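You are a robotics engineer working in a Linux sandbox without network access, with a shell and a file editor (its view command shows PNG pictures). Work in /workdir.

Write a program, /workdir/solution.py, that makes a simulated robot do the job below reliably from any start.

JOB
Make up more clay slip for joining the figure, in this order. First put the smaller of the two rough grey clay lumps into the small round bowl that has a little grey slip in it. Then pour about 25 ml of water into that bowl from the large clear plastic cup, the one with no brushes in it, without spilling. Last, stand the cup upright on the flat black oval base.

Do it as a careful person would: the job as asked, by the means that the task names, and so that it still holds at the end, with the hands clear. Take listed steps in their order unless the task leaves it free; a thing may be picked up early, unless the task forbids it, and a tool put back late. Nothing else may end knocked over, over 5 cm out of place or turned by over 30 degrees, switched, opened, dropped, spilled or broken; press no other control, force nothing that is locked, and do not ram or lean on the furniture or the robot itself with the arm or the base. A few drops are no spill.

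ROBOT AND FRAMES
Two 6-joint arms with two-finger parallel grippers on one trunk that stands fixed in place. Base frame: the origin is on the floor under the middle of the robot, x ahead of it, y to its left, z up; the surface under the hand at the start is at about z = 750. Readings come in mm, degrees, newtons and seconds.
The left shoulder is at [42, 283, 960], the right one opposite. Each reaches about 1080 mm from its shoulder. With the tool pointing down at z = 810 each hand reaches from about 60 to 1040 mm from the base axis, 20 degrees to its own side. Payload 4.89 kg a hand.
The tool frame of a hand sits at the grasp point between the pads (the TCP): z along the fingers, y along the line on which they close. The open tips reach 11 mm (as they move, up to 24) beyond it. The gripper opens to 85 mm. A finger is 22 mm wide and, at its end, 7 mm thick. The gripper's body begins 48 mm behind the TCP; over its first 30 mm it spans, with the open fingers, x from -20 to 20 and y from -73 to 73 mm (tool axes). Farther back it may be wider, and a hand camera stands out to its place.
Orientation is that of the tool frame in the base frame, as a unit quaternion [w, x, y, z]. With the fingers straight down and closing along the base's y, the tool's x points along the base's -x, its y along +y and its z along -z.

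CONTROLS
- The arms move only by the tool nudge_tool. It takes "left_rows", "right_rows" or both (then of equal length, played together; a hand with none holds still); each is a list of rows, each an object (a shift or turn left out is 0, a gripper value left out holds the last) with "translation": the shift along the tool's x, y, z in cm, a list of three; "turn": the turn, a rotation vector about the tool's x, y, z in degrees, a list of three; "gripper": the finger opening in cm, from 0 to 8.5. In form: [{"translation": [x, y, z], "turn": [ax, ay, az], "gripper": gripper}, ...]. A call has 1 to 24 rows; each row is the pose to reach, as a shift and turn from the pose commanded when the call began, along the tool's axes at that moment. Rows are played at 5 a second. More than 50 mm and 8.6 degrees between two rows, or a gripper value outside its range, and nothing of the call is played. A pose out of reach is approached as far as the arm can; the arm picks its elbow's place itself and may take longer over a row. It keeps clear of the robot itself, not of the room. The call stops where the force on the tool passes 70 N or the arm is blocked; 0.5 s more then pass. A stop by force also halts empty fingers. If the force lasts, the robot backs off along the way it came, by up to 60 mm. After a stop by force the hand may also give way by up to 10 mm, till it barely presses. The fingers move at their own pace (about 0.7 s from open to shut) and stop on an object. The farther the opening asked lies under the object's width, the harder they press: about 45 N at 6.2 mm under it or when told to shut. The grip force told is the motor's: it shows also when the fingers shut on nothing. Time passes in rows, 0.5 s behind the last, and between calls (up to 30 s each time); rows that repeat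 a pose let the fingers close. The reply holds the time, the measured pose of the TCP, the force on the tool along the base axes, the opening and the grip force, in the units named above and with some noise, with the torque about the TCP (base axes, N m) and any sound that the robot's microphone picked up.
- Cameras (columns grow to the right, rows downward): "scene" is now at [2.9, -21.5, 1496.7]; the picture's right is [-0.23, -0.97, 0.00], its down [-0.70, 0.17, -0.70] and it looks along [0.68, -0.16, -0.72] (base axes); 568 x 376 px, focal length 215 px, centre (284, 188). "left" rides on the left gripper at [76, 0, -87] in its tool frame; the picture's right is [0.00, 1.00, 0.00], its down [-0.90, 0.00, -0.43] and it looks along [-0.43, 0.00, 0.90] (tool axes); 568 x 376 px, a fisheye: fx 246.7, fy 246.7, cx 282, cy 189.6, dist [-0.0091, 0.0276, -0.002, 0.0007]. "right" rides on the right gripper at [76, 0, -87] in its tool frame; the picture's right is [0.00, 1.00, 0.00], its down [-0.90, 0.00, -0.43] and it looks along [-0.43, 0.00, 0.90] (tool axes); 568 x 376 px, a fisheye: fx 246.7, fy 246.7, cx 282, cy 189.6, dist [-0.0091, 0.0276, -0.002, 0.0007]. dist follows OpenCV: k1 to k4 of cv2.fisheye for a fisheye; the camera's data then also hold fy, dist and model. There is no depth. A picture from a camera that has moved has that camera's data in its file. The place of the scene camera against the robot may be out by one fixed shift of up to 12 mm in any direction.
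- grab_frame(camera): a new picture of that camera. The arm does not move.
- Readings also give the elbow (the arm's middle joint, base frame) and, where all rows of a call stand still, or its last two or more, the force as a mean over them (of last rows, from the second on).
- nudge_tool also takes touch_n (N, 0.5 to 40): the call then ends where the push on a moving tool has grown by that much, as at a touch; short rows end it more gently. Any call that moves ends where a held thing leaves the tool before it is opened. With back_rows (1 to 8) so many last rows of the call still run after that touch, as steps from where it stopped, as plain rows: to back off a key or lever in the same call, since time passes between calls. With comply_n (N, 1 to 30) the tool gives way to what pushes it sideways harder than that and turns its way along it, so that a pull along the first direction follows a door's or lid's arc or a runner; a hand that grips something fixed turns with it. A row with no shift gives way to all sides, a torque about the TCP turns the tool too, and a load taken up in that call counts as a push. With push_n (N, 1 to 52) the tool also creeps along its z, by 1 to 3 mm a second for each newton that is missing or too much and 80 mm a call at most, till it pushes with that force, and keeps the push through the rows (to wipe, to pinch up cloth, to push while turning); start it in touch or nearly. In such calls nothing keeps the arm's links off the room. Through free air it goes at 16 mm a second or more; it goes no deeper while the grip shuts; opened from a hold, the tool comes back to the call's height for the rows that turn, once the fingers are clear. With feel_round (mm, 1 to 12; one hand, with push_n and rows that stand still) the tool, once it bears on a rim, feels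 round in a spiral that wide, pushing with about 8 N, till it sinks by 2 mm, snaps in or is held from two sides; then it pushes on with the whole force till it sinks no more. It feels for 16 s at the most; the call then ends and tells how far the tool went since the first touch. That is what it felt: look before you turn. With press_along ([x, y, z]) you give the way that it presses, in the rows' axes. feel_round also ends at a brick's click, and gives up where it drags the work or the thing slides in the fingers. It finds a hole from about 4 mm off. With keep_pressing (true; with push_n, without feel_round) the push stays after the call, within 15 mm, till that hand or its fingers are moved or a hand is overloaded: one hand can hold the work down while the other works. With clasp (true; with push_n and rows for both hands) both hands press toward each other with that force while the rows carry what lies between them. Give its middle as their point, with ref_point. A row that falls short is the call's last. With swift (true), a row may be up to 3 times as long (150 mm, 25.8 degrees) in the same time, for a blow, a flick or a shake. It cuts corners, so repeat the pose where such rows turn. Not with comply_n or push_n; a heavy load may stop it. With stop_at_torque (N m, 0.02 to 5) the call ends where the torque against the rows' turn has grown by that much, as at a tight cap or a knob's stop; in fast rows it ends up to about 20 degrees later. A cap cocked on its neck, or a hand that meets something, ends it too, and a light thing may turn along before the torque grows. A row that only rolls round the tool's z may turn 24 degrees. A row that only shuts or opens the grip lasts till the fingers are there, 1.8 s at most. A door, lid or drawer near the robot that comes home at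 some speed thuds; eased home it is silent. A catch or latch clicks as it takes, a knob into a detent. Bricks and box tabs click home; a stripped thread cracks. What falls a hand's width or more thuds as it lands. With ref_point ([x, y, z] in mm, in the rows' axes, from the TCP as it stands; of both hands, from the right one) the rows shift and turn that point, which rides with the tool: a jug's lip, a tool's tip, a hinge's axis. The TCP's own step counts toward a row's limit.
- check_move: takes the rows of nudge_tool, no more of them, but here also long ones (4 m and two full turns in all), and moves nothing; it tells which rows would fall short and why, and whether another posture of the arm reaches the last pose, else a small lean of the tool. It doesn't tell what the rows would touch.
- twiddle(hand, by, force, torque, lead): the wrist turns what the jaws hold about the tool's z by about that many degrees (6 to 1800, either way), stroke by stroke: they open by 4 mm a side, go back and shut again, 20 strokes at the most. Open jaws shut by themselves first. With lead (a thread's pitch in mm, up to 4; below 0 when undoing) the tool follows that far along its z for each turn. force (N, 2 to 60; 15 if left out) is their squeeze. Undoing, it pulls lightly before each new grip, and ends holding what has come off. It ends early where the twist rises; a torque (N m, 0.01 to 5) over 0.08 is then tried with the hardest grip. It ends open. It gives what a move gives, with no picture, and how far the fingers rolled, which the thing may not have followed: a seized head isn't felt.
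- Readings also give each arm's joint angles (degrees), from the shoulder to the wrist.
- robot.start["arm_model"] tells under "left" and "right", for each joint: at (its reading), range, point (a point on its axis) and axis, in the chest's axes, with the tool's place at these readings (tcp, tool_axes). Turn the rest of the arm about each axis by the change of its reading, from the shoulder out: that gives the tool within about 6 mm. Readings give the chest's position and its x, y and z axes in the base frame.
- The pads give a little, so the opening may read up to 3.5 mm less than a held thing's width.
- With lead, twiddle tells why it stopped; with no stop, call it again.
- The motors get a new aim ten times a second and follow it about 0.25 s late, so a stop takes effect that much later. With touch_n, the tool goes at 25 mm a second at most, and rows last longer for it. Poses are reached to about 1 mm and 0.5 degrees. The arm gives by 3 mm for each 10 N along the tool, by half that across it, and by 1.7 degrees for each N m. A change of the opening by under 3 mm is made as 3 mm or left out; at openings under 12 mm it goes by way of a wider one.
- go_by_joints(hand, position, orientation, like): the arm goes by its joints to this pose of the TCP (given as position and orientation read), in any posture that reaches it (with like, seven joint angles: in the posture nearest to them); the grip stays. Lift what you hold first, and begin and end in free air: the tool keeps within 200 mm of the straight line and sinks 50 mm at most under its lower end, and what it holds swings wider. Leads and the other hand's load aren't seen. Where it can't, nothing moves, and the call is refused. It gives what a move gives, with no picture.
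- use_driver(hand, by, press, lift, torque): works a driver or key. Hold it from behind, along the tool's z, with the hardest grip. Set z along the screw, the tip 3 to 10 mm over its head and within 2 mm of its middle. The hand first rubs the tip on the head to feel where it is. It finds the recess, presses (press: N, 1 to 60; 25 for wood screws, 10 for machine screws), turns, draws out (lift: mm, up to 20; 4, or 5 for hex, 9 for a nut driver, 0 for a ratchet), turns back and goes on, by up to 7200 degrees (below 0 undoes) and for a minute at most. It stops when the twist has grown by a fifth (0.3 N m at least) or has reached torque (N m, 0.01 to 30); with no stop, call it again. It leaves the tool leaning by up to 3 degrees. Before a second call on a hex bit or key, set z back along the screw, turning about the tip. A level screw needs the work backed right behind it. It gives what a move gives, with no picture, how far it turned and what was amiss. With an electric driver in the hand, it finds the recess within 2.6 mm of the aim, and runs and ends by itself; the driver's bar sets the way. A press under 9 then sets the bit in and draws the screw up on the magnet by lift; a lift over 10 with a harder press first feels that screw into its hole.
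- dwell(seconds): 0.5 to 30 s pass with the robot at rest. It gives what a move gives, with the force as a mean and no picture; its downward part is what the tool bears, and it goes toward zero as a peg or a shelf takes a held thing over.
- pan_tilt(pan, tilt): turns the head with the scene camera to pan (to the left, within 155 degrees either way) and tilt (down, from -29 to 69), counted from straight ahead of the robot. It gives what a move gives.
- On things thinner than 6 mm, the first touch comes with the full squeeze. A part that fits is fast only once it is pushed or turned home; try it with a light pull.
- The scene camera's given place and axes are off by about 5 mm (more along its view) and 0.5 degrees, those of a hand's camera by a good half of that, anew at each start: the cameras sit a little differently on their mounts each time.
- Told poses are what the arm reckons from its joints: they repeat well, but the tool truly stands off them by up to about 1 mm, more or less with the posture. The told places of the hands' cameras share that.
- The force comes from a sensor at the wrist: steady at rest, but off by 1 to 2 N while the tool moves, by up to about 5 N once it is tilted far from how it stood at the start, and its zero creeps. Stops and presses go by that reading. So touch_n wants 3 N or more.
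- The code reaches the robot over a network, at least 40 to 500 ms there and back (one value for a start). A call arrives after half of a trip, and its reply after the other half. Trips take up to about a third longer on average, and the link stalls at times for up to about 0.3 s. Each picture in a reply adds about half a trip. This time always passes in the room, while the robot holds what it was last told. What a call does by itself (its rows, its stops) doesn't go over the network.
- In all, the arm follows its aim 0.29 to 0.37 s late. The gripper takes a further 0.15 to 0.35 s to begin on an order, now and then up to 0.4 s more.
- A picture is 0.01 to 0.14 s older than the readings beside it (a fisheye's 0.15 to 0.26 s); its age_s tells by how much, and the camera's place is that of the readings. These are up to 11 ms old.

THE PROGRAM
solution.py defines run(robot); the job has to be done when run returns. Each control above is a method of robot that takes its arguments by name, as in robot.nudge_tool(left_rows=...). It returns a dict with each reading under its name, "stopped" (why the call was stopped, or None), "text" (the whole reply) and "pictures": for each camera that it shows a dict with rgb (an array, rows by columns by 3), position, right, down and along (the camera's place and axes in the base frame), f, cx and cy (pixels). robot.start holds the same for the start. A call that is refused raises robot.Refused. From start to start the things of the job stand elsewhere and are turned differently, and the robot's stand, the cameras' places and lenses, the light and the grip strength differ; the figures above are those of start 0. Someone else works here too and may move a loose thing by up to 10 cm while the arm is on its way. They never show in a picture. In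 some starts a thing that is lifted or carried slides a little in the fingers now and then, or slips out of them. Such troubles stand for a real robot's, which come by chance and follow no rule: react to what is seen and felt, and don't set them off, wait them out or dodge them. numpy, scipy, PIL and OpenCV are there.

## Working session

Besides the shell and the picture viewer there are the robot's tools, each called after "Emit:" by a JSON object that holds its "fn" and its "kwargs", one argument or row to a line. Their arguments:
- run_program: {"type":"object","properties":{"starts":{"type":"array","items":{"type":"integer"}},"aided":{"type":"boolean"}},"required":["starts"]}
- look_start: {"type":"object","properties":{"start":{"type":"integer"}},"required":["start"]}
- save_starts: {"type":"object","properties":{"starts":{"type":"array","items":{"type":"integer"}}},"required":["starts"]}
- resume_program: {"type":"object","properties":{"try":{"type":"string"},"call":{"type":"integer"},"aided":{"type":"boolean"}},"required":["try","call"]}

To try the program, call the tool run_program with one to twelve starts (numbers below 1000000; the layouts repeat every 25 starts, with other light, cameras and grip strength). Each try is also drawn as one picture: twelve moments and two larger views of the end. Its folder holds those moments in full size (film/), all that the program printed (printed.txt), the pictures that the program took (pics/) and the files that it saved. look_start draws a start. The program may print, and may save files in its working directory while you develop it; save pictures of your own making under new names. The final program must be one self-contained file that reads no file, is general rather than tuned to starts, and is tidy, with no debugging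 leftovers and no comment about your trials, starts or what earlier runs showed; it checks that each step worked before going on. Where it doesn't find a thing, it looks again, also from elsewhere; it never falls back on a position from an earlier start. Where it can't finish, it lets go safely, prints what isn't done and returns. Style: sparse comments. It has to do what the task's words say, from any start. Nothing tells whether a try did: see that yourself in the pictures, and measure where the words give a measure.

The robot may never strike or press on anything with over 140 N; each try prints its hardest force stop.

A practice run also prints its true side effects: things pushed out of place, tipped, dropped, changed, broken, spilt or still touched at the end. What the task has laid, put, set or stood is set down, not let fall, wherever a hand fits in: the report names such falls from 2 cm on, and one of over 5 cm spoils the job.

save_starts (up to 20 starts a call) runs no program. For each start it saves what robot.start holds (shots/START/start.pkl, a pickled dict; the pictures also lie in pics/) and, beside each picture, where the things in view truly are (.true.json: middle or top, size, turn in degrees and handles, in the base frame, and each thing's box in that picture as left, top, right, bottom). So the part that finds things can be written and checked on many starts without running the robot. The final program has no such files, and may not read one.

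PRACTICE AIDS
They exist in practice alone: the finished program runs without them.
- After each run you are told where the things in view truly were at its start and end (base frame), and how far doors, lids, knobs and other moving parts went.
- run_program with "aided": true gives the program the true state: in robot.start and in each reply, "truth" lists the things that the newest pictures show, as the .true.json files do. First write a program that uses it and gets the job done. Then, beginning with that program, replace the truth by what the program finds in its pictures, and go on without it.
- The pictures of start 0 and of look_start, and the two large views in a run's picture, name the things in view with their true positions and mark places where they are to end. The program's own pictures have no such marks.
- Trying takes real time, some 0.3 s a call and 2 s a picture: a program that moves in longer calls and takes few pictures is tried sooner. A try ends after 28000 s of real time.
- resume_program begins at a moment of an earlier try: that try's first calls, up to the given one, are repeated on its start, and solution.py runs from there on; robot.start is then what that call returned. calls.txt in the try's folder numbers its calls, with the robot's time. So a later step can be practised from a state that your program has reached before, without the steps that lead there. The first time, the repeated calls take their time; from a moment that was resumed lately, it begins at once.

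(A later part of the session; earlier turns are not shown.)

```bash
cd /workdir; cat src/10_base.py src/20_room.py
```

```text
"""Make up clay slip: small lump into the bowl, 25 ml of water onto it, cup onto the oval base."""
import copy
import itertools
from collections import namedtuple

import cv2
import numpy as np
from scipy import ndimage
from scipy.optimize import least_squares
from scipy.spatial import cKDTree
from scipy.spatial.transform import Rotation

TABLE = 750.0
UP = np.array([0.0, 0.0, 1.0])
HANDS = ("left", "right")
CAMERA = np.array([76.3, 0.0, -86.7])
CAMERA_AXES = Rotation.from_euler("zy", [90, -25.42], degrees=True).as_matrix()
OPEN = 85.0


class Halt(Exception):
    """The job cannot go on."""


class Dropped(Halt):
    """The cup is no longer in the fingers."""


def norm(v):
    return np.linalg.norm(v, axis=-1)


def unit(v):
    return v / (norm(v)[..., None] + 1e-12)


def mid_mean(values):
    """The mean without the highest and the lowest quarter."""
    cut = len(values) // 4
    return np.sort(values)[cut:len(values) - cut].mean()


def spin(rotvec):
    return Rotation.from_rotvec(rotvec, degrees=True).as_matrix()


def heading(azimuth):
    a = np.radians(azimuth)
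    return np.stack([np.cos(a), np.sin(a), 0 * a], -1)


def bearing(v):
    return np.degrees(np.arctan2(v[1], v[0]))


def at_height(p, z):
    return np.array([p[0], p[1], z], float)


def circle(centre, radius, count):
    return centre + radius * heading(np.arange(count) * 360.0 / count)


def downward(azimuth):
    """Tool axes for fingers straight down, with the camera looking toward azimuth."""
    return np.column_stack([-heading(azimuth), heading(azimuth + 90.0), -UP])


def path_through(poses, step=25.0, turn=5.0):
    """Positions and axes along straight legs through the poses, the first one included."""
    P, R = [poses[0][0]], [poses[0][1]]
    for (p0, r0), (p1, r1) in zip(poses, poses[1:]):
        w = Rotation.from_matrix(r1 @ r0.T).as_rotvec(degrees=True)
        count = max(1, int(np.ceil(max(norm(p1 - p0) / step, norm(w) / turn))))
        share = np.arange(1, count + 1)[:, None] / count
        P.extend(p0 + share * (p1 - p0))
        R.extend(spin(share * w) @ r0)
    return np.array(P), np.array(R)


# ---------------------------------------------------------------- pictures

def sample(image, uv):
    uv = uv.astype(np.float32)
    flat = uv.reshape(-1, uv.shape[-2], 2)
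    out = cv2.remap(image, flat[..., 0], flat[..., 1], cv2.INTER_LINEAR)
    return out.reshape(uv.shape[:-1] + image.shape[2:])


def blur(image, sigma):
    return cv2.GaussianBlur(image, (0, 0), sigma)


class View:
    """A picture with its camera. mount is the camera's own correction, shared by its pictures."""

    def __init__(self, picture, mount, centres, radii):
        self.rgb = np.asarray(picture["rgb"], np.uint8)
        self.told_place = np.array(picture["position"], float)
        self.told_axes = np.column_stack([picture[k] for k in ("right", "down", "along")])
        self.focal = np.array([picture["f"], picture.get("fy", picture["f"])], float)
        self.centre = np.array([picture["cx"], picture["cy"]], float)
        self.dist = picture["dist"] if picture.get("model") == "fisheye" else None
        self.mount = mount
        self.free = self.uncovered(centres, radii)

    def pose(self, mount=None):
        mount = self.mount if mount is None else mount
        return self.told_place + self.told_axes @ mount[:3], self.told_axes @ spin(mount[3:])

    def hand_pose(self):
        """The pose of the hand that took the picture."""
        r = self.told_axes @ CAMERA_AXES.T
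        return self.told_place - r @ CAMERA, r

    @property
    def place(self):
        return self.pose()[0]

    @property
    def light(self):
        return np.log(self.rgb.mean(2, np.float32) + 12)

    @property
    def blue(self):
        log = np.log(self.rgb.astype(np.float32) + 12)
        return (log[..., 1] + log[..., 2]) / 2 - log[..., 0]

    def bend(self, angle):
        return angle * np.polyval([*self.dist[::-1], 1.0], angle * angle)

    def project(self, points):
        place, axes = self.pose()
        d = (points - place) @ axes
        if self.dist is None:
            scale = 1 / np.maximum(d[..., 2], 1e-3)
        else:
            r = np.hypot(d[..., 0], d[..., 1]) + 1e-9
            scale = self.bend(np.arctan2(r, d[..., 2])) / r
        return np.clip(self.centre + self.focal * d[..., :2] * scale[..., None], -9999, 9999)

    def rays(self, uv):
        """Unit rays in the camera's own axes."""
        xy = (uv - self.centre) / self.focal
        r = norm(xy) + 1e-9
        grid = np.linspace(0, 1.7, 400)
        angle = np.arctan(r) if self.dist is None else np.interp(r, self.bend(grid), grid)
        return np.concatenate([xy * (np.sin(angle) / r)[..., None], np.cos(angle)[..., None]], -1)

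    def uncovered(self, centres, radii):
        """1 where the picture shows neither the robot nor the lens's dark corners."""
        h, w = self.rgb.shape[:2]
        rays = self.rays(np.stack(np.meshgrid(np.arange(1.5, w, 4), np.arange(1.5, h, 4)), -1))
        d = (centres - self.told_place) @ self.told_axes
        outside = norm(d) > radii + 8
        d, radii = d[outside], radii[outside]
        hidden = (rays @ d.T > np.sqrt(norm(d) ** 2 - radii ** 2)).any(-1)
        if self.dist is not None:
            hidden |= rays[..., 2] < np.cos(np.radians(62))
        return cv2.resize((~hidden).astype(np.float32), (w, h), interpolation=cv2.INTER_NEAREST)

    def unmasked(self):
        """The same picture, for what lies in front of the fingers."""
        view = copy.copy(self)
        view.free = self.uncovered(np.zeros((0, 3)), np.zeros(0))
        return view

    def lay(self, image, points):
        """The image's values at these points of the room, and whether they are in sight."""
        uv = self.project(points)
        return sample(image, uv), sample(self.free, uv) > 0.99


def level_grid(centre, z, half, cell):
    steps = np.arange(-half, half + cell / 2, cell)
    x, y = np.meshgrid(centre[0] + steps, centre[1] + steps)
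    return np.stack([x, y, np.full_like(x, z)], -1)


# ---------------------------------------------------------------- the room, from stereo

def match_features(a, b):
    """Rays (in each camera's axes) of the features that two pictures share."""
    for view in (a, b):
        if not hasattr(view, "features"):
            grey = view.rgb.mean(2).astype(np.uint8)
            spots, marks = cv2.SIFT_create(1800, contrastThreshold=0.015).detectAndCompute(
                grey, cv2.erode(view.free, np.ones((7, 7))).astype(np.uint8))
            view.features = view.rays(np.array([s.pt for s in spots]).reshape(-1, 2) - 0.25), marks
    if min(len(a.features[0]), len(b.features[0])) < 2:
        return a, b, np.zeros((0, 3)), np.zeros((0, 3))
    found = cv2.BFMatcher().knnMatch(a.features[1], b.features[1], k=2)
    index = np.array([(m.queryIdx, m.trainIdx) for m, n in found if m.distance < 0.78 * n.distance],
                     int).reshape(-1, 2)
    rays = a.features[0][index[:, 0]], b.features[0][index[:, 1]]
    keep = np.abs(ray_miss((a, b, *rays))) < 2.0
    return a, b, rays[0][keep], rays[1][keep]


def ray_miss(pair, mount=None):
    """Degrees by which matched rays miss one another."""
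    (pa, ra), (pb, rb) = pair[0].pose(mount), pair[1].pose(mount)
    da, db, line = pair[2] @ ra.T, pair[3] @ rb.T, unit(pb - pa)
    na, nb = np.cross(line, da), np.cross(line, db)
    return np.degrees((na * db).sum(-1) / (np.hypot(norm(na), norm(nb)) + 1e-9))


def meeting_points(pair, mount=None):
    (pa, ra), (pb, rb) = pair[0].pose(mount), pair[1].pose(mount)
    da, db = pair[2] @ ra.T, pair[3] @ rb.T
    n = np.cross(da, db)
    along = (np.cross(pb - pa, db) * n).sum(-1) / (norm(n) ** 2 + 1e-12)
    return pa + da * along[:, None], (norm(n) > 0.06) & (along > 120)


def triangulate(pair):
    points, good = meeting_points(pair)
    return points[good & (np.abs(ray_miss(pair)) < 0.4)]


def calibrate(mount, pairs):
    """Corrects a hand camera's mount so that the rays of its pictures meet, and on the table top."""
    pairs = [p for p in pairs if len(p[2]) >= 20]
    if len(pairs) < 3:
        return

    def misses(x, on_table):
        soft = [0.15 * np.arcsinh(ray_miss(p, x) / 0.15) for p in pairs]
        heights = [np.mean(meeting_points(p, x)[0][:, 2]) - TABLE for p in on_table]
        return np.concatenate([np.tanh(s / 0.2) * 8 / np.sqrt(len(s)) for s in soft]
                              + [np.arcsinh(heights), x[:3] / 2.5, x[3:] / 0.3])

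    on_table = []
    for _ in range(2):
        mount[:] = least_squares(misses, mount, x_scale=[1, 1, 1, 0.1, 0.1, 0.1], max_nfev=25,
                                 args=(on_table,)).x
        on_table = []
        for pair in pairs:
            z = meeting_points(pair)[0][:, 2]
            low = np.abs(z - TABLE) < 10
            if low.sum() >= 25:
                level = np.abs(z - np.median(z[low])) < 3
                on_table.append((*pair[:2], pair[2][level], pair[3][level]))


def find_walls(points):
    """Upright planes with nothing behind them, as (normal toward the robot, offset)."""
    points = points[np.unique(np.round(points / 30), axis=0, return_index=True)[1]]
    rest = points[(np.abs(points[:, 2] - TABLE) > 20) & (points[:, 2] > 150)]
    walls, rng = [], np.random.default_rng(0)
    while len(rest) >= 12 and len(walls) < 3:
        a, b = rest[rng.integers(len(rest), size=(2, 2500))]
        normals = unit(np.cross(a - b, UP))
        normals *= -np.sign((normals * a).sum(1))[:, None]
        offsets = (normals * a).sum(1)
        near = np.abs(rest @ normals.T - offsets) < 8
        votes = near.sum(0) - 2 * (points @ normals.T - offsets < -25).sum(0)
        votes[(near & (rest[:, 2:] > TABLE + 100)).sum(0) < 4] = 0
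        votes[norm((a - b)[:, :2]) < 150] = 0
        if votes.max() < 9:
            break
        on = rest[near[:, votes.argmax()]]
        middle = at_height(on.mean(0), 0)
        normal = np.append(np.linalg.svd(on[:, :2] - middle[:2], full_matrices=False)[2][1], 0)
        normal *= -np.sign(normal @ middle)
        walls.append((normal, normal @ middle))
        rest = rest[(rest - middle) @ normal > 45]
    return walls


def stereo_points(a, b):
    """Dense points above the table from two pictures that look down on it."""
    cell, half, shifts = 1.6, 480, 112
    pa, pb = a.place, b.place
    span = norm(pb - pa)
    ex = (pb - pa) / span
    ez = unit(ex * ex[2] - UP)
    depth = (pa[2] - TABLE + 25) / -ez[2]
    u, v = np.meshgrid(np.arange(-half - shifts * cell, half, cell) + span / 2,
                       np.arange(-half, half, cell))
    plane = pa + depth * ez + u[..., None] * ex + v[..., None] * np.cross(ez, ex)
    images, seen = [], []
    for view in (a, b):
        light = view.light
        detail = light - blur(light, 5)
        detail /= np.sqrt(blur(detail * detail, 5)) + 0.025
        image, free = view.lay(np.clip(128 + 45 * detail, 0, 255).astype(np.uint8), plane)
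        images.append(image)
        seen.append(ndimage.binary_erosion(free, iterations=3))
    matcher = cv2.StereoSGBM_create(0, shifts, 5, P1=300, P2=2400, disp12MaxDiff=1, preFilterCap=63,
                                    uniquenessRatio=12, speckleWindowSize=50, speckleRange=1,
                                    mode=cv2.STEREO_SGBM_MODE_HH)
    strips = [(max(top - 20, 0), top, top + 150) for top in range(0, len(plane), 150)]
    shift = np.vstack([matcher.compute(*(image[start:end + 20] for image in images))[top - start:end - start]
                       for start, top, end in strips]) / 16.0
    rows, columns = np.nonzero((shift > 1) & seen[0])
    shift = shift[rows, columns]
    both = seen[1][rows, np.maximum(columns - shift.astype(int), 0)]
    return (pa + (plane[rows, columns] - pa) * (span / (span + shift * cell))[:, None])[both].astype(np.float32)


def clouds_from(views):
    return [stereo_points(a, b) for a, b in itertools.combinations(views, 2)
            if a.mount is b.mount and 85 < norm(a.place - b.place) < 200]


class Room:
    """What stands on the table, as a map of heights, and the walls."""
    CELL = 5.0

    def __init__(self):
        self.walls = []
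        self.corner = self.heights = self.field = None

    def add(self, centre, clouds):
        """Takes in what at least three of these clouds agree on."""
        shape = (300, 300, 52)
        if self.heights is None:
            self.corner, self.heights = at_height(centre - 750, TABLE), np.full(shape[:2], TABLE)
        votes = np.zeros(shape, np.uint8)
        for cloud in clouds:
            index = np.round((cloud - self.corner) / self.CELL).astype(int)
            index = index[((index >= 0) & (index < shape)).all(1)]
            filled = np.zeros(shape, np.uint8)
            filled[tuple(index.T)] = 1
            votes += ndimage.maximum_filter(filled, (1, 1, 3))
        solid = votes >= 3
        labels, _ = ndimage.label(solid, np.ones((3, 3, 3)))
        solid &= (np.bincount(labels.ravel()) >= 14)[labels]
        top = (solid * np.arange(shape[2], dtype=np.int8)).max(2)
        self.heights, self.field = np.maximum(self.heights, TABLE + self.CELL * (top - 1)), None

    def ground(self, points):
        index = np.moveaxis((points - self.corner)[..., :2] / self.CELL, -1, 0)
        return ndimage.map_coordinates(ndimage.maximum_filter(self.heights, 3), index, order=0, cval=TABLE)

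    def mark(self, centre, radius, z):
        """Sets a round patch of the map to this height, or to those of an earlier map."""
        cells = np.indices(self.heights.shape).transpose(1, 2, 0) * self.CELL + self.corner[:2]
        self.heights, self.field = np.where(norm(cells - centre[:2]) < radius, z, self.heights), None

    def distances(self):
        """For each cell of the space over the map, how far it is from the nearest thing."""
        squares = np.full(self.heights.shape + (60,), 1e5, np.float32)
        for layer in range(int((self.heights.max() - TABLE + 1) / self.CELL) + 1):
            empty = (self.heights < TABLE + self.CELL * layer - 1).astype(np.uint8)
            level = cv2.distanceTransform(empty, cv2.DIST_L2, cv2.DIST_MASK_PRECISE)
            above = squares[..., layer:]
            np.minimum(above, level[..., None] ** 2 + np.arange(60 - layer, dtype=np.float32) ** 2, out=above)
        return self.CELL * np.sqrt(squares)

    def clearance(self, points):
        gap = points[..., 2] - TABLE
        for normal, offset in self.walls:
            gap = np.minimum(gap, points @ normal - offset - 12)
        if self.heights is not None:
            if self.field is None:
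                self.field = self.distances()
            index = np.moveaxis((points - self.corner) / self.CELL, -1, 0)
            gap = np.minimum(gap, ndimage.map_coordinates(self.field, index, order=1, cval=999.0))
        return gap
```

```bash
cd /workdir; cat src/30_arm.py src/40_find.py
```

```text
# ---------------------------------------------------------------- the arms

def tip_reach(width):
    return np.interp(width, [0, 20, 40, 55, 70, 85], [24.5, 24.1, 22.4, 19.7, 16.4, 11.0])


def hand_balls(width):
    """Balls (x, y, z, radius) that cover the hand, in the tool's axes."""
    tip, half = tip_reach(width), width / 2
    finger = [(6, half + 3, tip - 6, 7), (-6, half + 3, tip - 6, 7), (0, half + 5, tip - 20, 13),
              (0, half + 11, tip - 38, 17), (0, 23 + 0.8 * half, tip - 56, 22),
              (0, 27 + 0.6 * half, -68, 24), (0, 16, -74, 29), (-43, 8, -88, 13), (-42, 7, -106, 13)]
    body = [(0, 0, -105, 40), (0, 0, -135, 41), (82, 0, -100, 24), (54, 0, -114, 15)]
    return np.array(finger + [(x, -y, z, r) for x, y, z, r in finger] + body, float)


class Arm:
    """Kinematics of one arm. The left one is worked out as the mirror image of the right."""
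    UPPER, FORE, SIDE, WRIST, TOOL = 425.0, 392.0, 134.0, 100.0, 242.0

    def __init__(self, model, hand, chest):
        self.mirror = np.array([1.0, 1.0 if hand == "right" else -1.0, 1.0])
        self.base = np.array(model["point"][0]) + chest
        self.low, self.high = np.array(model["range"])[[0, 1, 3, 4, 5, 6]].T

    def solve(self, P, R):
        """Joint angles for these poses, with the elbow up."""
        w = (P - self.base - self.TOOL * R[..., 2]) * self.mirror
        q1 = np.arctan2(w[:, 1], w[:, 0]) - np.arcsin(np.minimum(self.SIDE / norm(w[:, :2]), 1))
        c, s = np.cos(q1), np.sin(q1)
        (wu, _, wz), (zu, zv, zz), (xu, xv, xz) = (
            (c * v[:, 0] + s * v[:, 1], c * v[:, 1] - s * v[:, 0], v[:, 2])
            for v in (w, R[..., 2] * self.mirror, R[..., 0] * self.mirror))
        q5, a = np.arccos(np.clip(zv, -1, 1)), np.arctan2(-zu, -zz)
        u, z = wu - self.WRIST * np.cos(a), wz + self.WRIST * np.sin(a)
        bend = (u * u + z * z - self.UPPER ** 2 - self.FORE ** 2) / (2 * self.UPPER * self.FORE)
        q3 = np.arccos(np.clip(bend, -1, 1))
        q2 = np.arctan2(u, z) - np.arctan2(self.FORE * np.sin(q3), self.UPPER + self.FORE * np.cos(q3))
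        q4 = (q2 + q3 - a + 1.33) % (2 * np.pi) - 1.33
        q6 = np.arctan2(np.sin(q5) * xv + np.cos(q5) * (np.sin(a) * xu + np.cos(a) * xz),
                        np.sin(a) * xz - np.cos(a) * xu)
        return np.degrees(np.stack([q1, q2, q3, q4, q5, q6], -1))

    def slack(self, Q):
        """Degrees left to the nearest joint limit or singular posture."""
        limits = np.minimum(Q - self.low, self.high - Q).min(-1)
        return np.min([limits - 4, Q[:, 2] - 16, 72 - np.abs(Q[:, 4] - 90)], 0)

    def balls(self, Q, tool):
        """Centres (pose, ball, 3) and radii of balls that cover the arm and the tool's balls."""
        q1, q2, q3, q4, q5, q6 = np.radians(Q).T[..., None]
        out, side = heading(Q[:, 0]), heading(Q[:, 0] + 90)
        a = q2 + q3 - q4
        elbow = self.UPPER * (np.sin(q2) * out + np.cos(q2) * UP)
        wrist = elbow + self.FORE * (np.sin(q2 + q3) * out + np.cos(q2 + q3) * UP)
        e, g = np.cos(a) * out - np.sin(a) * UP, np.sin(a) * out + np.cos(a) * UP
        z = np.cos(q5) * side - np.sin(q5) * g
        x = np.sin(q6) * (np.sin(q5) * side + np.cos(q5) * g) - np.cos(q6) * e
        knee = wrist + self.SIDE * side
        hub = knee + self.WRIST * e
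        links = [(0 * out - 130 * UP, 0 * out, 66, 3), (70 * side, 145 * side, 66, 2),
                 (138 * side, elbow + 138 * side, 58, 8), (elbow + 160 * side, elbow + 15 * side, 63, 4),
                 (elbow + 7 * side, wrist + 7 * side, 46, 9), (wrist - 14 * side, knee, 44, 5),
                 (knee - 16 * e, hub, 43, 4), (hub - 16 * z, hub + 80 * z, 43, 4)]
        centres = np.stack([p + t * (q - p) for p, q, _, n in links for t in np.linspace(0, 1, n)], 1)
        radii = np.array([r for _, _, r, n in links for _ in range(n)], float)
        x, z = x * self.mirror, z * self.mirror
        axes = np.stack([x, np.cross(z, x), z], 1)
        held = (hub * self.mirror + self.TOOL * z)[:, None] + tool[:, :3] @ axes
        return (np.concatenate([centres * self.mirror, held], 1) + self.base,
                np.concatenate([radii, tool[:, 3]]))

    def between(self, a, b):
        """Poses from a to b with all joints turning evenly."""
        qa, qb = self.solve(*map(np.array, zip(a, b)))
        marks = self.balls(np.linspace(qa, qb, int(np.abs(qb - qa).max() / 25) + 2), np.eye(4, k=-1))[0]
        return [(m[0], (m[1:] - m[0]).T) for m in marks[:, -4:]]

    def own_gap(self, centres, radii):
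        """Clearance of the wrist and hand from the arm's own links and from the trunk."""
        def gap(a, b):
            d = norm(centres[:, a, None] - centres[:, None, b]) - radii[a, None] - radii[None, b]
            return d.min((1, 2))

        outer = centres[:, 26:] - at_height([15, 0], self.base[2] - 190)
        deck = norm(np.maximum(np.abs(outer) - [145, 560, 27], 0))
        mast = norm(outer[..., :2] + [115, 0]) - 30
        return np.min([gap(slice(0, 13), slice(29, None)), gap(slice(17, 28), slice(39, None)),
                       (np.minimum(deck, mast) - radii[26:]).min(1)], 0)


class Rig:
    """Moves the arms clear of the room and of each other, and takes pictures."""

    def __init__(self, robot):
        self.robot, self.state, self.room = robot, robot.start, Room()
        chest = np.array(self.state["chest position"])
        self.arms = {h: Arm(robot.start["arm_model"][h], h, chest) for h in HANDS}
        self.mounts = {camera: np.zeros(6) for camera in HANDS + ("scene",)}
        self.load = {h: np.zeros((0, 4)) for h in HANDS}
        # A hand camera's told place stands off from its hand's by a fixed shift.
        self.offsets = {camera: np.zeros(3) for camera in self.mounts}
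        for hand in set(HANDS) & set(robot.start["pictures"]):
            self.offsets[hand] = self.pose(hand)[0] - self.view(hand, robot.start["pictures"][hand]).hand_pose()[0]

    def pose(self, hand):
        w, x, y, z = self.state[hand + "_orientation"]
        return np.array(self.state[hand + "_position"]), Rotation.from_quat([x, y, z, w]).as_matrix()

    def joints(self, hand):
        return np.array(self.state[hand + "_joint angles"])[[0, 1, 3, 4, 5, 6]]

    def width(self, hand):
        return self.state[hand + "_gripper_width"]

    def squeeze(self, hand):
        return self.state[hand + "_grasp_force"]

    def tool(self, hand):
        return np.vstack([hand_balls(self.width(hand)), self.load[hand]])

    def body(self, hand):
        centres, radii = self.arms[hand].balls(self.joints(hand)[None], self.tool(hand))
        return centres[0], radii

    def view(self, camera, picture):
        (left, left_radii), (right, right_radii) = self.body("left"), self.body("right")
        picture = dict(picture, position=picture["position"] + self.offsets[camera])
        return View(picture, self.mounts[camera], np.vstack([left, right]), np.append(left_radii, right_radii))

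    def look(self, camera):
        return self.view(camera, self.robot.grab_frame(camera=camera)["pictures"][camera])

    def gaps(self, hand, Q, tool=None):
        """The least clearance (mm) at each of these postures."""
        arm = self.arms[hand]
        centres, radii = arm.balls(Q, self.tool(hand) if tool is None else tool)
        room = (self.room.clearance(centres[:, 7:]) - radii[7:]).min(1)
        return np.minimum(room, arm.own_gap(centres, radii))

    def margins(self, hand, P, R, tool=None):
        """The clearance along a path; below zero also where the arm cannot follow it."""
        Q = self.arms[hand].solve(P, R)
        slack = self.arms[hand].slack(Q)
        slack[1:][np.abs(np.diff(Q, axis=0)).max(1) > 90] = -99
        return np.minimum(self.gaps(hand, Q, tool), np.where(slack < 0, slack - 50, 15 + 2 * slack))

    def distance(self, hand, Q, others):
        """The least gap between this arm, in any of these postures, and other balls."""
        centres, radii = self.arms[hand].balls(Q, self.tool(hand))
        tree = cKDTree(np.reshape(others[0], (-1, 3)))
        far, index = tree.query(centres, k=6)
        return (far - others[1][index % len(others[1])] - radii[:, None]).min()

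    def play(self, hand, P, R, width=None, settle=1, **options):
        """Plays these poses as rows. Returns why the arm stopped early, or None."""
        poses = list(zip(P, R)) + [(P[-1], R[-1])] * settle
        for first in range(0, len(poses), 24):
            p0, r0 = self.pose(hand)
            rows = [{"translation": ((p - p0) @ r0 / 10).tolist(),
                     "turn": Rotation.from_matrix(r0.T @ r).as_rotvec(degrees=True).tolist()}
                    for p, r in poses[first:first + 24]]
            if width is not None:
                rows[0]["gripper"] = float(width) / 10
            self.state = self.robot.nudge_tool(**{hand + "_rows": rows}, **options)
            if self.state["stopped"]:
                return self.state["stopped"]
            (p, r), (p0, r0) = poses[first + len(rows) - 1], self.pose(hand)
            if norm(p - p0) > 8 or Rotation.from_matrix(r0.T @ r).magnitude() > np.radians(3):
                print("SHORT", hand, p - p0, self.state["text"][-400:])  # dbg
                return "it fell short"
        return None

    def move(self, hand, P, R, **options):
        self.make_way(hand, self.arms[hand].solve(np.array(P), np.array(R)))
        return self.play(hand, P, R, **options)

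    def slide(self, hand, p, r=None, step=12.0, turn=3.0, **options):
        """A short straight move that has been checked beforehand."""
        now = self.pose(hand)
        P, R = path_through([now, (p, now[1] if r is None else r)], step, turn)
        return self.move(hand, P[1:], R[1:], **options)

    def grip(self, hand, width):
        p, r = self.pose(hand)
        if self.play(hand, [p], [r], width, settle=4):
            self.wait(1.0)

    def holding(self, hand):
        for _ in range(2):
            if self.squeeze(hand) < 0.8:
                self.wait(0.7)
        return self.squeeze(hand) >= 0.8 and self.width(hand) > 1.5

    def wait(self, seconds):
        self.state = self.robot.dwell(seconds=seconds)

    def route(self, hand, p, r):
        """Poses that lead to (p, r), or None."""
        arm, (p0, r0), routes = self.arms[hand], self.pose(hand), [[]]
        for inward, height in itertools.product((0, 0.15, 0.35), (0, 170, 230, 330)):
            z = max(TABLE + height, p0[2], p[2])
            up, over = ((at_height(q + inward * (arm.base - q), z), axes) for q, axes in ((p0, r0), (p, r)))
            routes += [[up, over], arm.between(up, over)]
        best, most = None, 0
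        for via in routes:
            poses = [(p0, r0)] + via + [(p, r)]
            P, R = path_through(poses, 15)
            margins = self.margins(hand, P, R)
            # Close quarters are accepted only near the two ends.
            need = np.min([np.full(len(P), 25.0), margins[0] - 3 + 0.15 * norm(P - p0),
                           margins[-1] - 3 + 0.15 * norm(P - p)], 0)
            if margins[-1] > -3 and (margins >= need).all():
                return poses
            if margins[1:].min() > most:
                best, most = poses, margins[1:].min()
        return best

    def make_way(self, hand, Q):
        """Draws the other arm back if it is near where this one is going."""
        other = HANDS[1 - HANDS.index(hand)]
        arm = self.arms[other]
        swept, here = self.arms[hand].balls(Q, self.tool(hand)), self.body(hand)
        now = self.distance(other, self.joints(other)[None], swept)
        if now > 45:
            return
        spots = []
        for angle, reach, z in itertools.product((20, 0, -20, -40, -60), (300, 420), (340, 480)):
            direction = heading(angle) * arm.mirror
            p, r = at_height(arm.base + reach * direction, TABLE + z), downward(bearing(direction))
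            if self.margins(other, p[None], r[None])[0] > 25:
                gap = self.distance(other, arm.solve(p[None], r[None]), swept)
                spots.append((min(gap, 260) - 0.01 * z + 0.1 * angle, p, r))
        least = min(15, self.distance(other, self.joints(other)[None], here) - 2)
        for gap, p, r in sorted(spots, key=lambda spot: -spot[0]):
            poses = self.route(other, p, r) if gap > now + 5 else None
            if poses is not None:
                P, R = path_through(poses, 35, 7)
                if self.distance(other, arm.solve(P, R), here) > least:
                    self.play(other, P[1:], R[1:])
                    break
        if self.distance(other, self.joints(other)[None], swept) < 12:
            raise Halt("the arms are in each other's way")

    def travel(self, hand, p, r, step=35.0, turn=7.0):
        for _ in range(3):
            poses = self.route(hand, p, r)
            if poses is None:
                raise Halt(f"no clear way for the {hand} arm")
            P, R = path_through(poses, step, turn)
            stopped = self.move(hand, P[1:], R[1:])
            if not stopped or len(self.load[hand]) and not self.holding(hand):
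                return
        raise Halt(f"the {hand} arm did not get through: {stopped}")


# ---------------------------------------------------------------- finding things

PLATE_RADIUS, PLATE_TOP = 139.0, TABLE + 54
BOWL_RING, BOWL_TOP, BOWL_FLOOR = 41.3, TABLE + 40, TABLE + 4
BASE_RADIUS, BASE_TOP = 49.0, TABLE + 9
CUP_RING, CUP_HEIGHT = 45.6, 108.0
GAUGE = 1.2  # ml that the cup holds for each cubic centimetre under the water line as it is seen

Lump = namedtuple("Lump", "area middle top narrow")


def disc(radius, size):
    return (norm(np.indices((2 * size + 1,) * 2).transpose(1, 2, 0) - size) <= radius).astype(np.float32)


def find_turntable(views):
    """The middle of the big white plate on dark ground, or None."""
    cell = 8.0
    grid = level_grid([250, 0], PLATE_TOP, 1300, cell)
    inside = disc((PLATE_RADIUS - 14) / cell, 23)
    around = disc((PLATE_RADIUS + 42) / cell, 23) - disc((PLATE_RADIUS + 14) / cell, 23)
    total, weight = 0, 0
    for view in views:
        least = view.rgb.min(2)
        white = np.clip((least / np.percentile(least[view.free > 0], 98) - 0.45) / 0.3, 0, 1)
        white, seen = view.lay(white.astype(np.float32), grid)
        seen = (seen & (norm(grid - view.place) < 1500)).astype(np.float32)
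        shares = [cv2.filter2D(seen, -1, k / k.sum()) for k in (inside, around)]
        means = [cv2.filter2D(white * seen, -1, k / k.sum()) / (share + 1e-3)
                 for k, share in zip((inside, around), shares)]
        trust = np.clip(np.minimum(*shares) - 0.4, 0, 1)
        total, weight = total + trust * (means[0] - means[1]), weight + trust
    score = total / (weight + 0.1)
    best = np.unravel_index(score.argmax(), score.shape)
    return grid[best] if score[best] > 0.5 else None


def top_view(clouds, grid, cell):
    """For each cloud, the height of its highest point in each cell of the grid, or 0."""
    layers = np.zeros((len(clouds),) + grid.shape[:2])
    for layer, cloud in zip(layers, clouds):
        index = np.round((cloud - grid[0, 0])[:, :2] / cell).astype(int)
        inside = ((index >= 0) & (index < len(grid))).all(1)
        np.maximum.at(layer, (index[inside, 1], index[inside, 0]), cloud[inside, 2])
    return layers


def find_lumps(clouds, near, half, ground):
    """Knobs of some size that rise from ground(points), largest first."""
    cell = 2.5
    grid = level_grid(near, 0, half, cell)
    layers = top_view(clouds, grid, cell)
    heights = np.ma.median(np.ma.masked_equal(layers, 0), 0).filled(0) * ((layers > 0).sum(0) >= 2)
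    raised = ndimage.binary_closing(heights > ground(grid) + 14, iterations=2)
    labels, count = ndimage.label(ndimage.binary_opening(ndimage.binary_fill_holes(raised), disc(4, 4)))
    lumps = []
    for i in range(1, count + 1):
        points = grid[labels == i]
        narrow = np.linalg.eigh(np.cov(points[:, :2].T))[1][:, 0]
        lump = Lump(len(points) * cell ** 2, points.mean(0), np.percentile(heights[labels == i], 90), bearing(narrow))
        if lump.area > 1100 and lump.top > ground(points).min() + 21:
            lumps.append(lump)
    return sorted(lumps, key=lambda lump: -lump.area)


def find_bare_wood(views, clouds, near):
    """Spots with nothing but the brown table top round them."""
    cell = 6.0
    grid = level_grid(near, TABLE, 540, cell)
    level = sum(top_view([cloud[np.abs(cloud[:, 2] - TABLE) < 3]], grid, cell)[0] > 0 for cloud in clouds)
    white = [np.median(v.blue[v.light > np.percentile(v.light[v.free > 0], 92)]) for v in views]
    tones, seen = zip(*[v.lay(v.blue - w, grid) for v, w in zip(views, white)])
    brown = np.ma.median(np.ma.array(tones, mask=~np.array(seen)), 0).filled(0) < -0.12
    patch = disc(55 / cell, 10)
    share = cv2.filter2D((brown & (level >= 1)).astype(np.float32), -1, patch / patch.sum())
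    return grid[::5, ::5][share[::5, ::5] > 0.9]


def ridges(image, sigma, faint):
    """Bright lines as complex numbers: strength from 0 to 1, and twice the angle of their normal."""
    image = blur(image, sigma)
    xx, yy, xy = (cv2.Sobel(image, -1, *order) * sigma ** 2 / 4 for order in ((2, 0), (0, 2), (1, 1)))
    skew = (yy - xx) / 2 - 1j * xy
    strength = np.maximum(np.abs(skew) - (xx + yy) / 2, 0) * (xx + yy < 0)
    return skew / (np.abs(skew) + 1e-9) * strength / (strength + faint)


def ring_spots(views, near, half, z, radius, shade, cell=2.0):
    """Likely middles of a bright level ring, best first."""
    grid = level_grid(near, z, half + radius, cell)
    size = int(radius / cell) + 4
    dy, dx = np.indices((2 * size + 1,) * 2) - size
    ring = np.exp(-0.5 * ((np.hypot(dx, dy) - radius / cell) / 0.8) ** 2)
    ring /= ring.sum()
    turn = 2 * np.arctan2(dy, dx)
    total, weight = 0, 0
    for view in views:
        image, seen = view.lay(shade(view), grid)
        lines = ridges(image, 1.1, 0.02) * seen
        score = (cv2.filter2D(lines.real.astype(np.float32), -1, ring * np.cos(turn))
                 + cv2.filter2D(lines.imag.astype(np.float32), -1, ring * np.sin(turn)))
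        share = cv2.filter2D(seen.astype(np.float32), -1, ring)
        trust = (share > 0.45) * np.clip(2 - norm(grid - view.place) / (190 * cell), 0, 1)
        total, weight = total + trust * score, weight + trust * share
    score = total / (weight + 0.4)
    peaks = (score == ndimage.maximum_filter(score, 11)) & (score > 0.1)
    return grid[peaks][np.argsort(-score[peaks])[:8]]


def line_response(view, image, points, reach, width):
    """How much like a bright line the image is, along the normals of closed curves."""
    uv = view.project(points)
    tangent = unit(np.roll(uv, -1, -2) - np.roll(uv, 1, -2))
    normal = tangent[..., ::-1] * [1, -1]
    offsets = np.arange(-reach - 4, reach + 4.25, 0.5)
    spots = uv[..., None, :] + offsets[:, None] * normal[..., None, :]
    seen = sample(view.free, spots) > 0.99
    profile = ndimage.gaussian_filter1d(sample(image, spots), 0.6, -2, mode="wrap")
    strength = np.maximum(-(2.2 * width) ** 2 * ndimage.gaussian_filter1d(profile, 2.2 * width, order=2), 0)
    response = strength / (strength + 0.02) * ndimage.minimum_filter1d(seen, 7)
    return uv, normal, response.reshape(-1, len(offsets)), seen[..., len(offsets) // 2].ravel()


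def fit_lines(traces, x, spread, width=1.0):
    """Fits x so that in each (view, image, curves) the curves(x) lie on bright lines.

    Returns x and the share of line found."""
    x, rng = np.array(x, float), np.random.default_rng(0)
    for scale in (1.0, 0.25):
        steps, slopes, responses, seen = np.diag(spread) * scale, [], [], []
        for view, image, curves in traces:
            uv, normal, response, visible = line_response(view, image, curves(x), int(30 * width), width)
            slopes.append(np.stack([((view.project(curves(x + 0.1 * d)) - uv) * normal).sum(-1).ravel() * 20
                                    for d in steps], 1))
            responses.append(response)
            seen.append(visible)
        slopes, responses, seen = np.vstack(slopes), np.vstack(responses), np.concatenate(seen)
        rows, middle = np.arange(len(slopes)), responses.shape[1] // 2
        contrast = responses - ndimage.gaussian_filter1d(responses, 8 * width)
        mean, cover = np.zeros(len(x)), np.eye(len(x))
        for soft in np.geomspace(3.5 * scale * width, 0.5, 9):
            tries = rng.multivariate_normal(mean, cover, 90 * len(x))
            at = np.clip(middle + tries @ slopes.T, 0, 2 * middle - 1)
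            table, low = ndimage.gaussian_filter1d(contrast, soft), at.astype(int)
            score = (table[rows, low] * (low + 1 - at) + table[rows, low + 1] * (at - low)).sum(1)
            best = tries[np.argsort(0.3 * (tries ** 2).sum(1) - score)[:7 * len(x)]]
            mean, cover = best[:3].mean(0), 1.3 * np.atleast_2d(np.cov(best.T)) + 0.05 * cover
        x = x + mean @ steps
    at = np.clip(np.round(middle + slopes @ mean), 0, 2 * middle).astype(int)
    return x, (contrast[rows, at] > 0.15).sum() / max(seen.sum(), 0.4 * len(seen))


def nearest_views(views, points, count=4):
    showing = [v for v in views if v.lay(v.free, points)[1].mean() > 0.45]
    return sorted(showing, key=lambda v: norm(v.place - points.mean(0)))[:count]


def find_ring(views, near, half, z, radius, shade):
    """The middle of the level ring of this size and height that shows best, or None."""
    best, most = None, 0.7
    for spot in ring_spots(views, near, half, z, radius, shade):
        close = nearest_views(views, circle(spot, radius, 24))
        if close:
            traces = [(view, shade(view), lambda x: circle(x[:3], x[3], 72)) for view in close]
            x, share = fit_lines(traces, [*spot, radius], [3, 3, 4 if len(close) > 1 else 0.1, 2])
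            share -= 0.08 * max(abs(x[3] - radius) - 1, 0) + 0.03 * max(abs(x[2] - z) - 3, 0)
            if share > most:
                best, most = x[:3], share
    return best


def find_bowl(views, near, half):
    return find_ring(views, near, half, BOWL_TOP, BOWL_RING, lambda v: 0.5 * v.light + v.blue)


def find_cup(views, near, half):
    return find_ring(views, near, half, TABLE + 3 + CUP_HEIGHT, CUP_RING, lambda v: v.light)


def find_base(views, near, half, least=0.7):
    """The middle of the dark oval, or None."""
    def tone(view):
        return view.blue - 0.5 * view.light

    def edges(view):
        image = blur(tone(view), 0.8)
        return 0.2 * np.hypot(cv2.Sobel(image, -1, 1, 0), cv2.Sobel(image, -1, 0, 1))

    def oval(x, scale=1.0):
        ring = circle(0, scale, 72)
        stretch = np.array([[x[2], x[3], 0], [x[3], -x[2], 0], [0, 0, 0]])
        return at_height(x, BASE_TOP - 3) + ring * BASE_RADIUS + ring @ stretch

    best, most = None, least
    for spot in ring_spots(views, near, half, BASE_TOP - 3, BASE_RADIUS, edges, 4.0):
        close = nearest_views(views, circle(spot, BASE_RADIUS, 24), 3)
        if close:
            x, share = fit_lines([(v, edges(v), oval) for v in close], [*spot[:2], 0, 0], [3, 3, 3, 3])
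            step = np.hstack([v.lay(tone(v), oval(x, 0.88))[0] - v.lay(tone(v), oval(x, 1.15))[0] for v in close])
            share -= 2 * max(0.2 - np.median(step), 0) + 0.05 * abs(norm(x[2:]) - 4)
            if share > most:
                best, most = at_height(x, BASE_TOP), share
    return best


def shift_since(views, view, point, radius):
    """How far the patch round this point has shifted since the earlier views, or None if it is gone."""
    cell, reach = 1.5, 10
    grid = level_grid(point, point[2], radius + reach * cell, cell)
    inner = (slice(reach, -reach),) * 2
    earlier = nearest_views(views, circle(point, radius, 12), 8)
    if not earlier:
        return None
    old = max(earlier, key=lambda v: unit(v.place - point) @ unit(view.place - point))
    before, now = (blur(v.lay(v.light, grid)[0], 1.2) for v in (old, view))
    match = cv2.matchTemplate(now, before[inner], cv2.TM_CCOEFF_NORMED)
    row, column = np.unravel_index(match.argmax(), match.shape)
    print("match", match.max(), column - reach, row - reach)  # dbg
    return np.array([column - reach, row - reach, 0]) * cell if match.max() > 0.6 else None


def roughness(view, point, radius):
    grid = level_grid(point, point[2], radius, 1.0)
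    image = view.lay(view.light, grid)[0]
    return (blur(image, 1) - blur(image, 4))[norm(grid - point) < radius].std()
```

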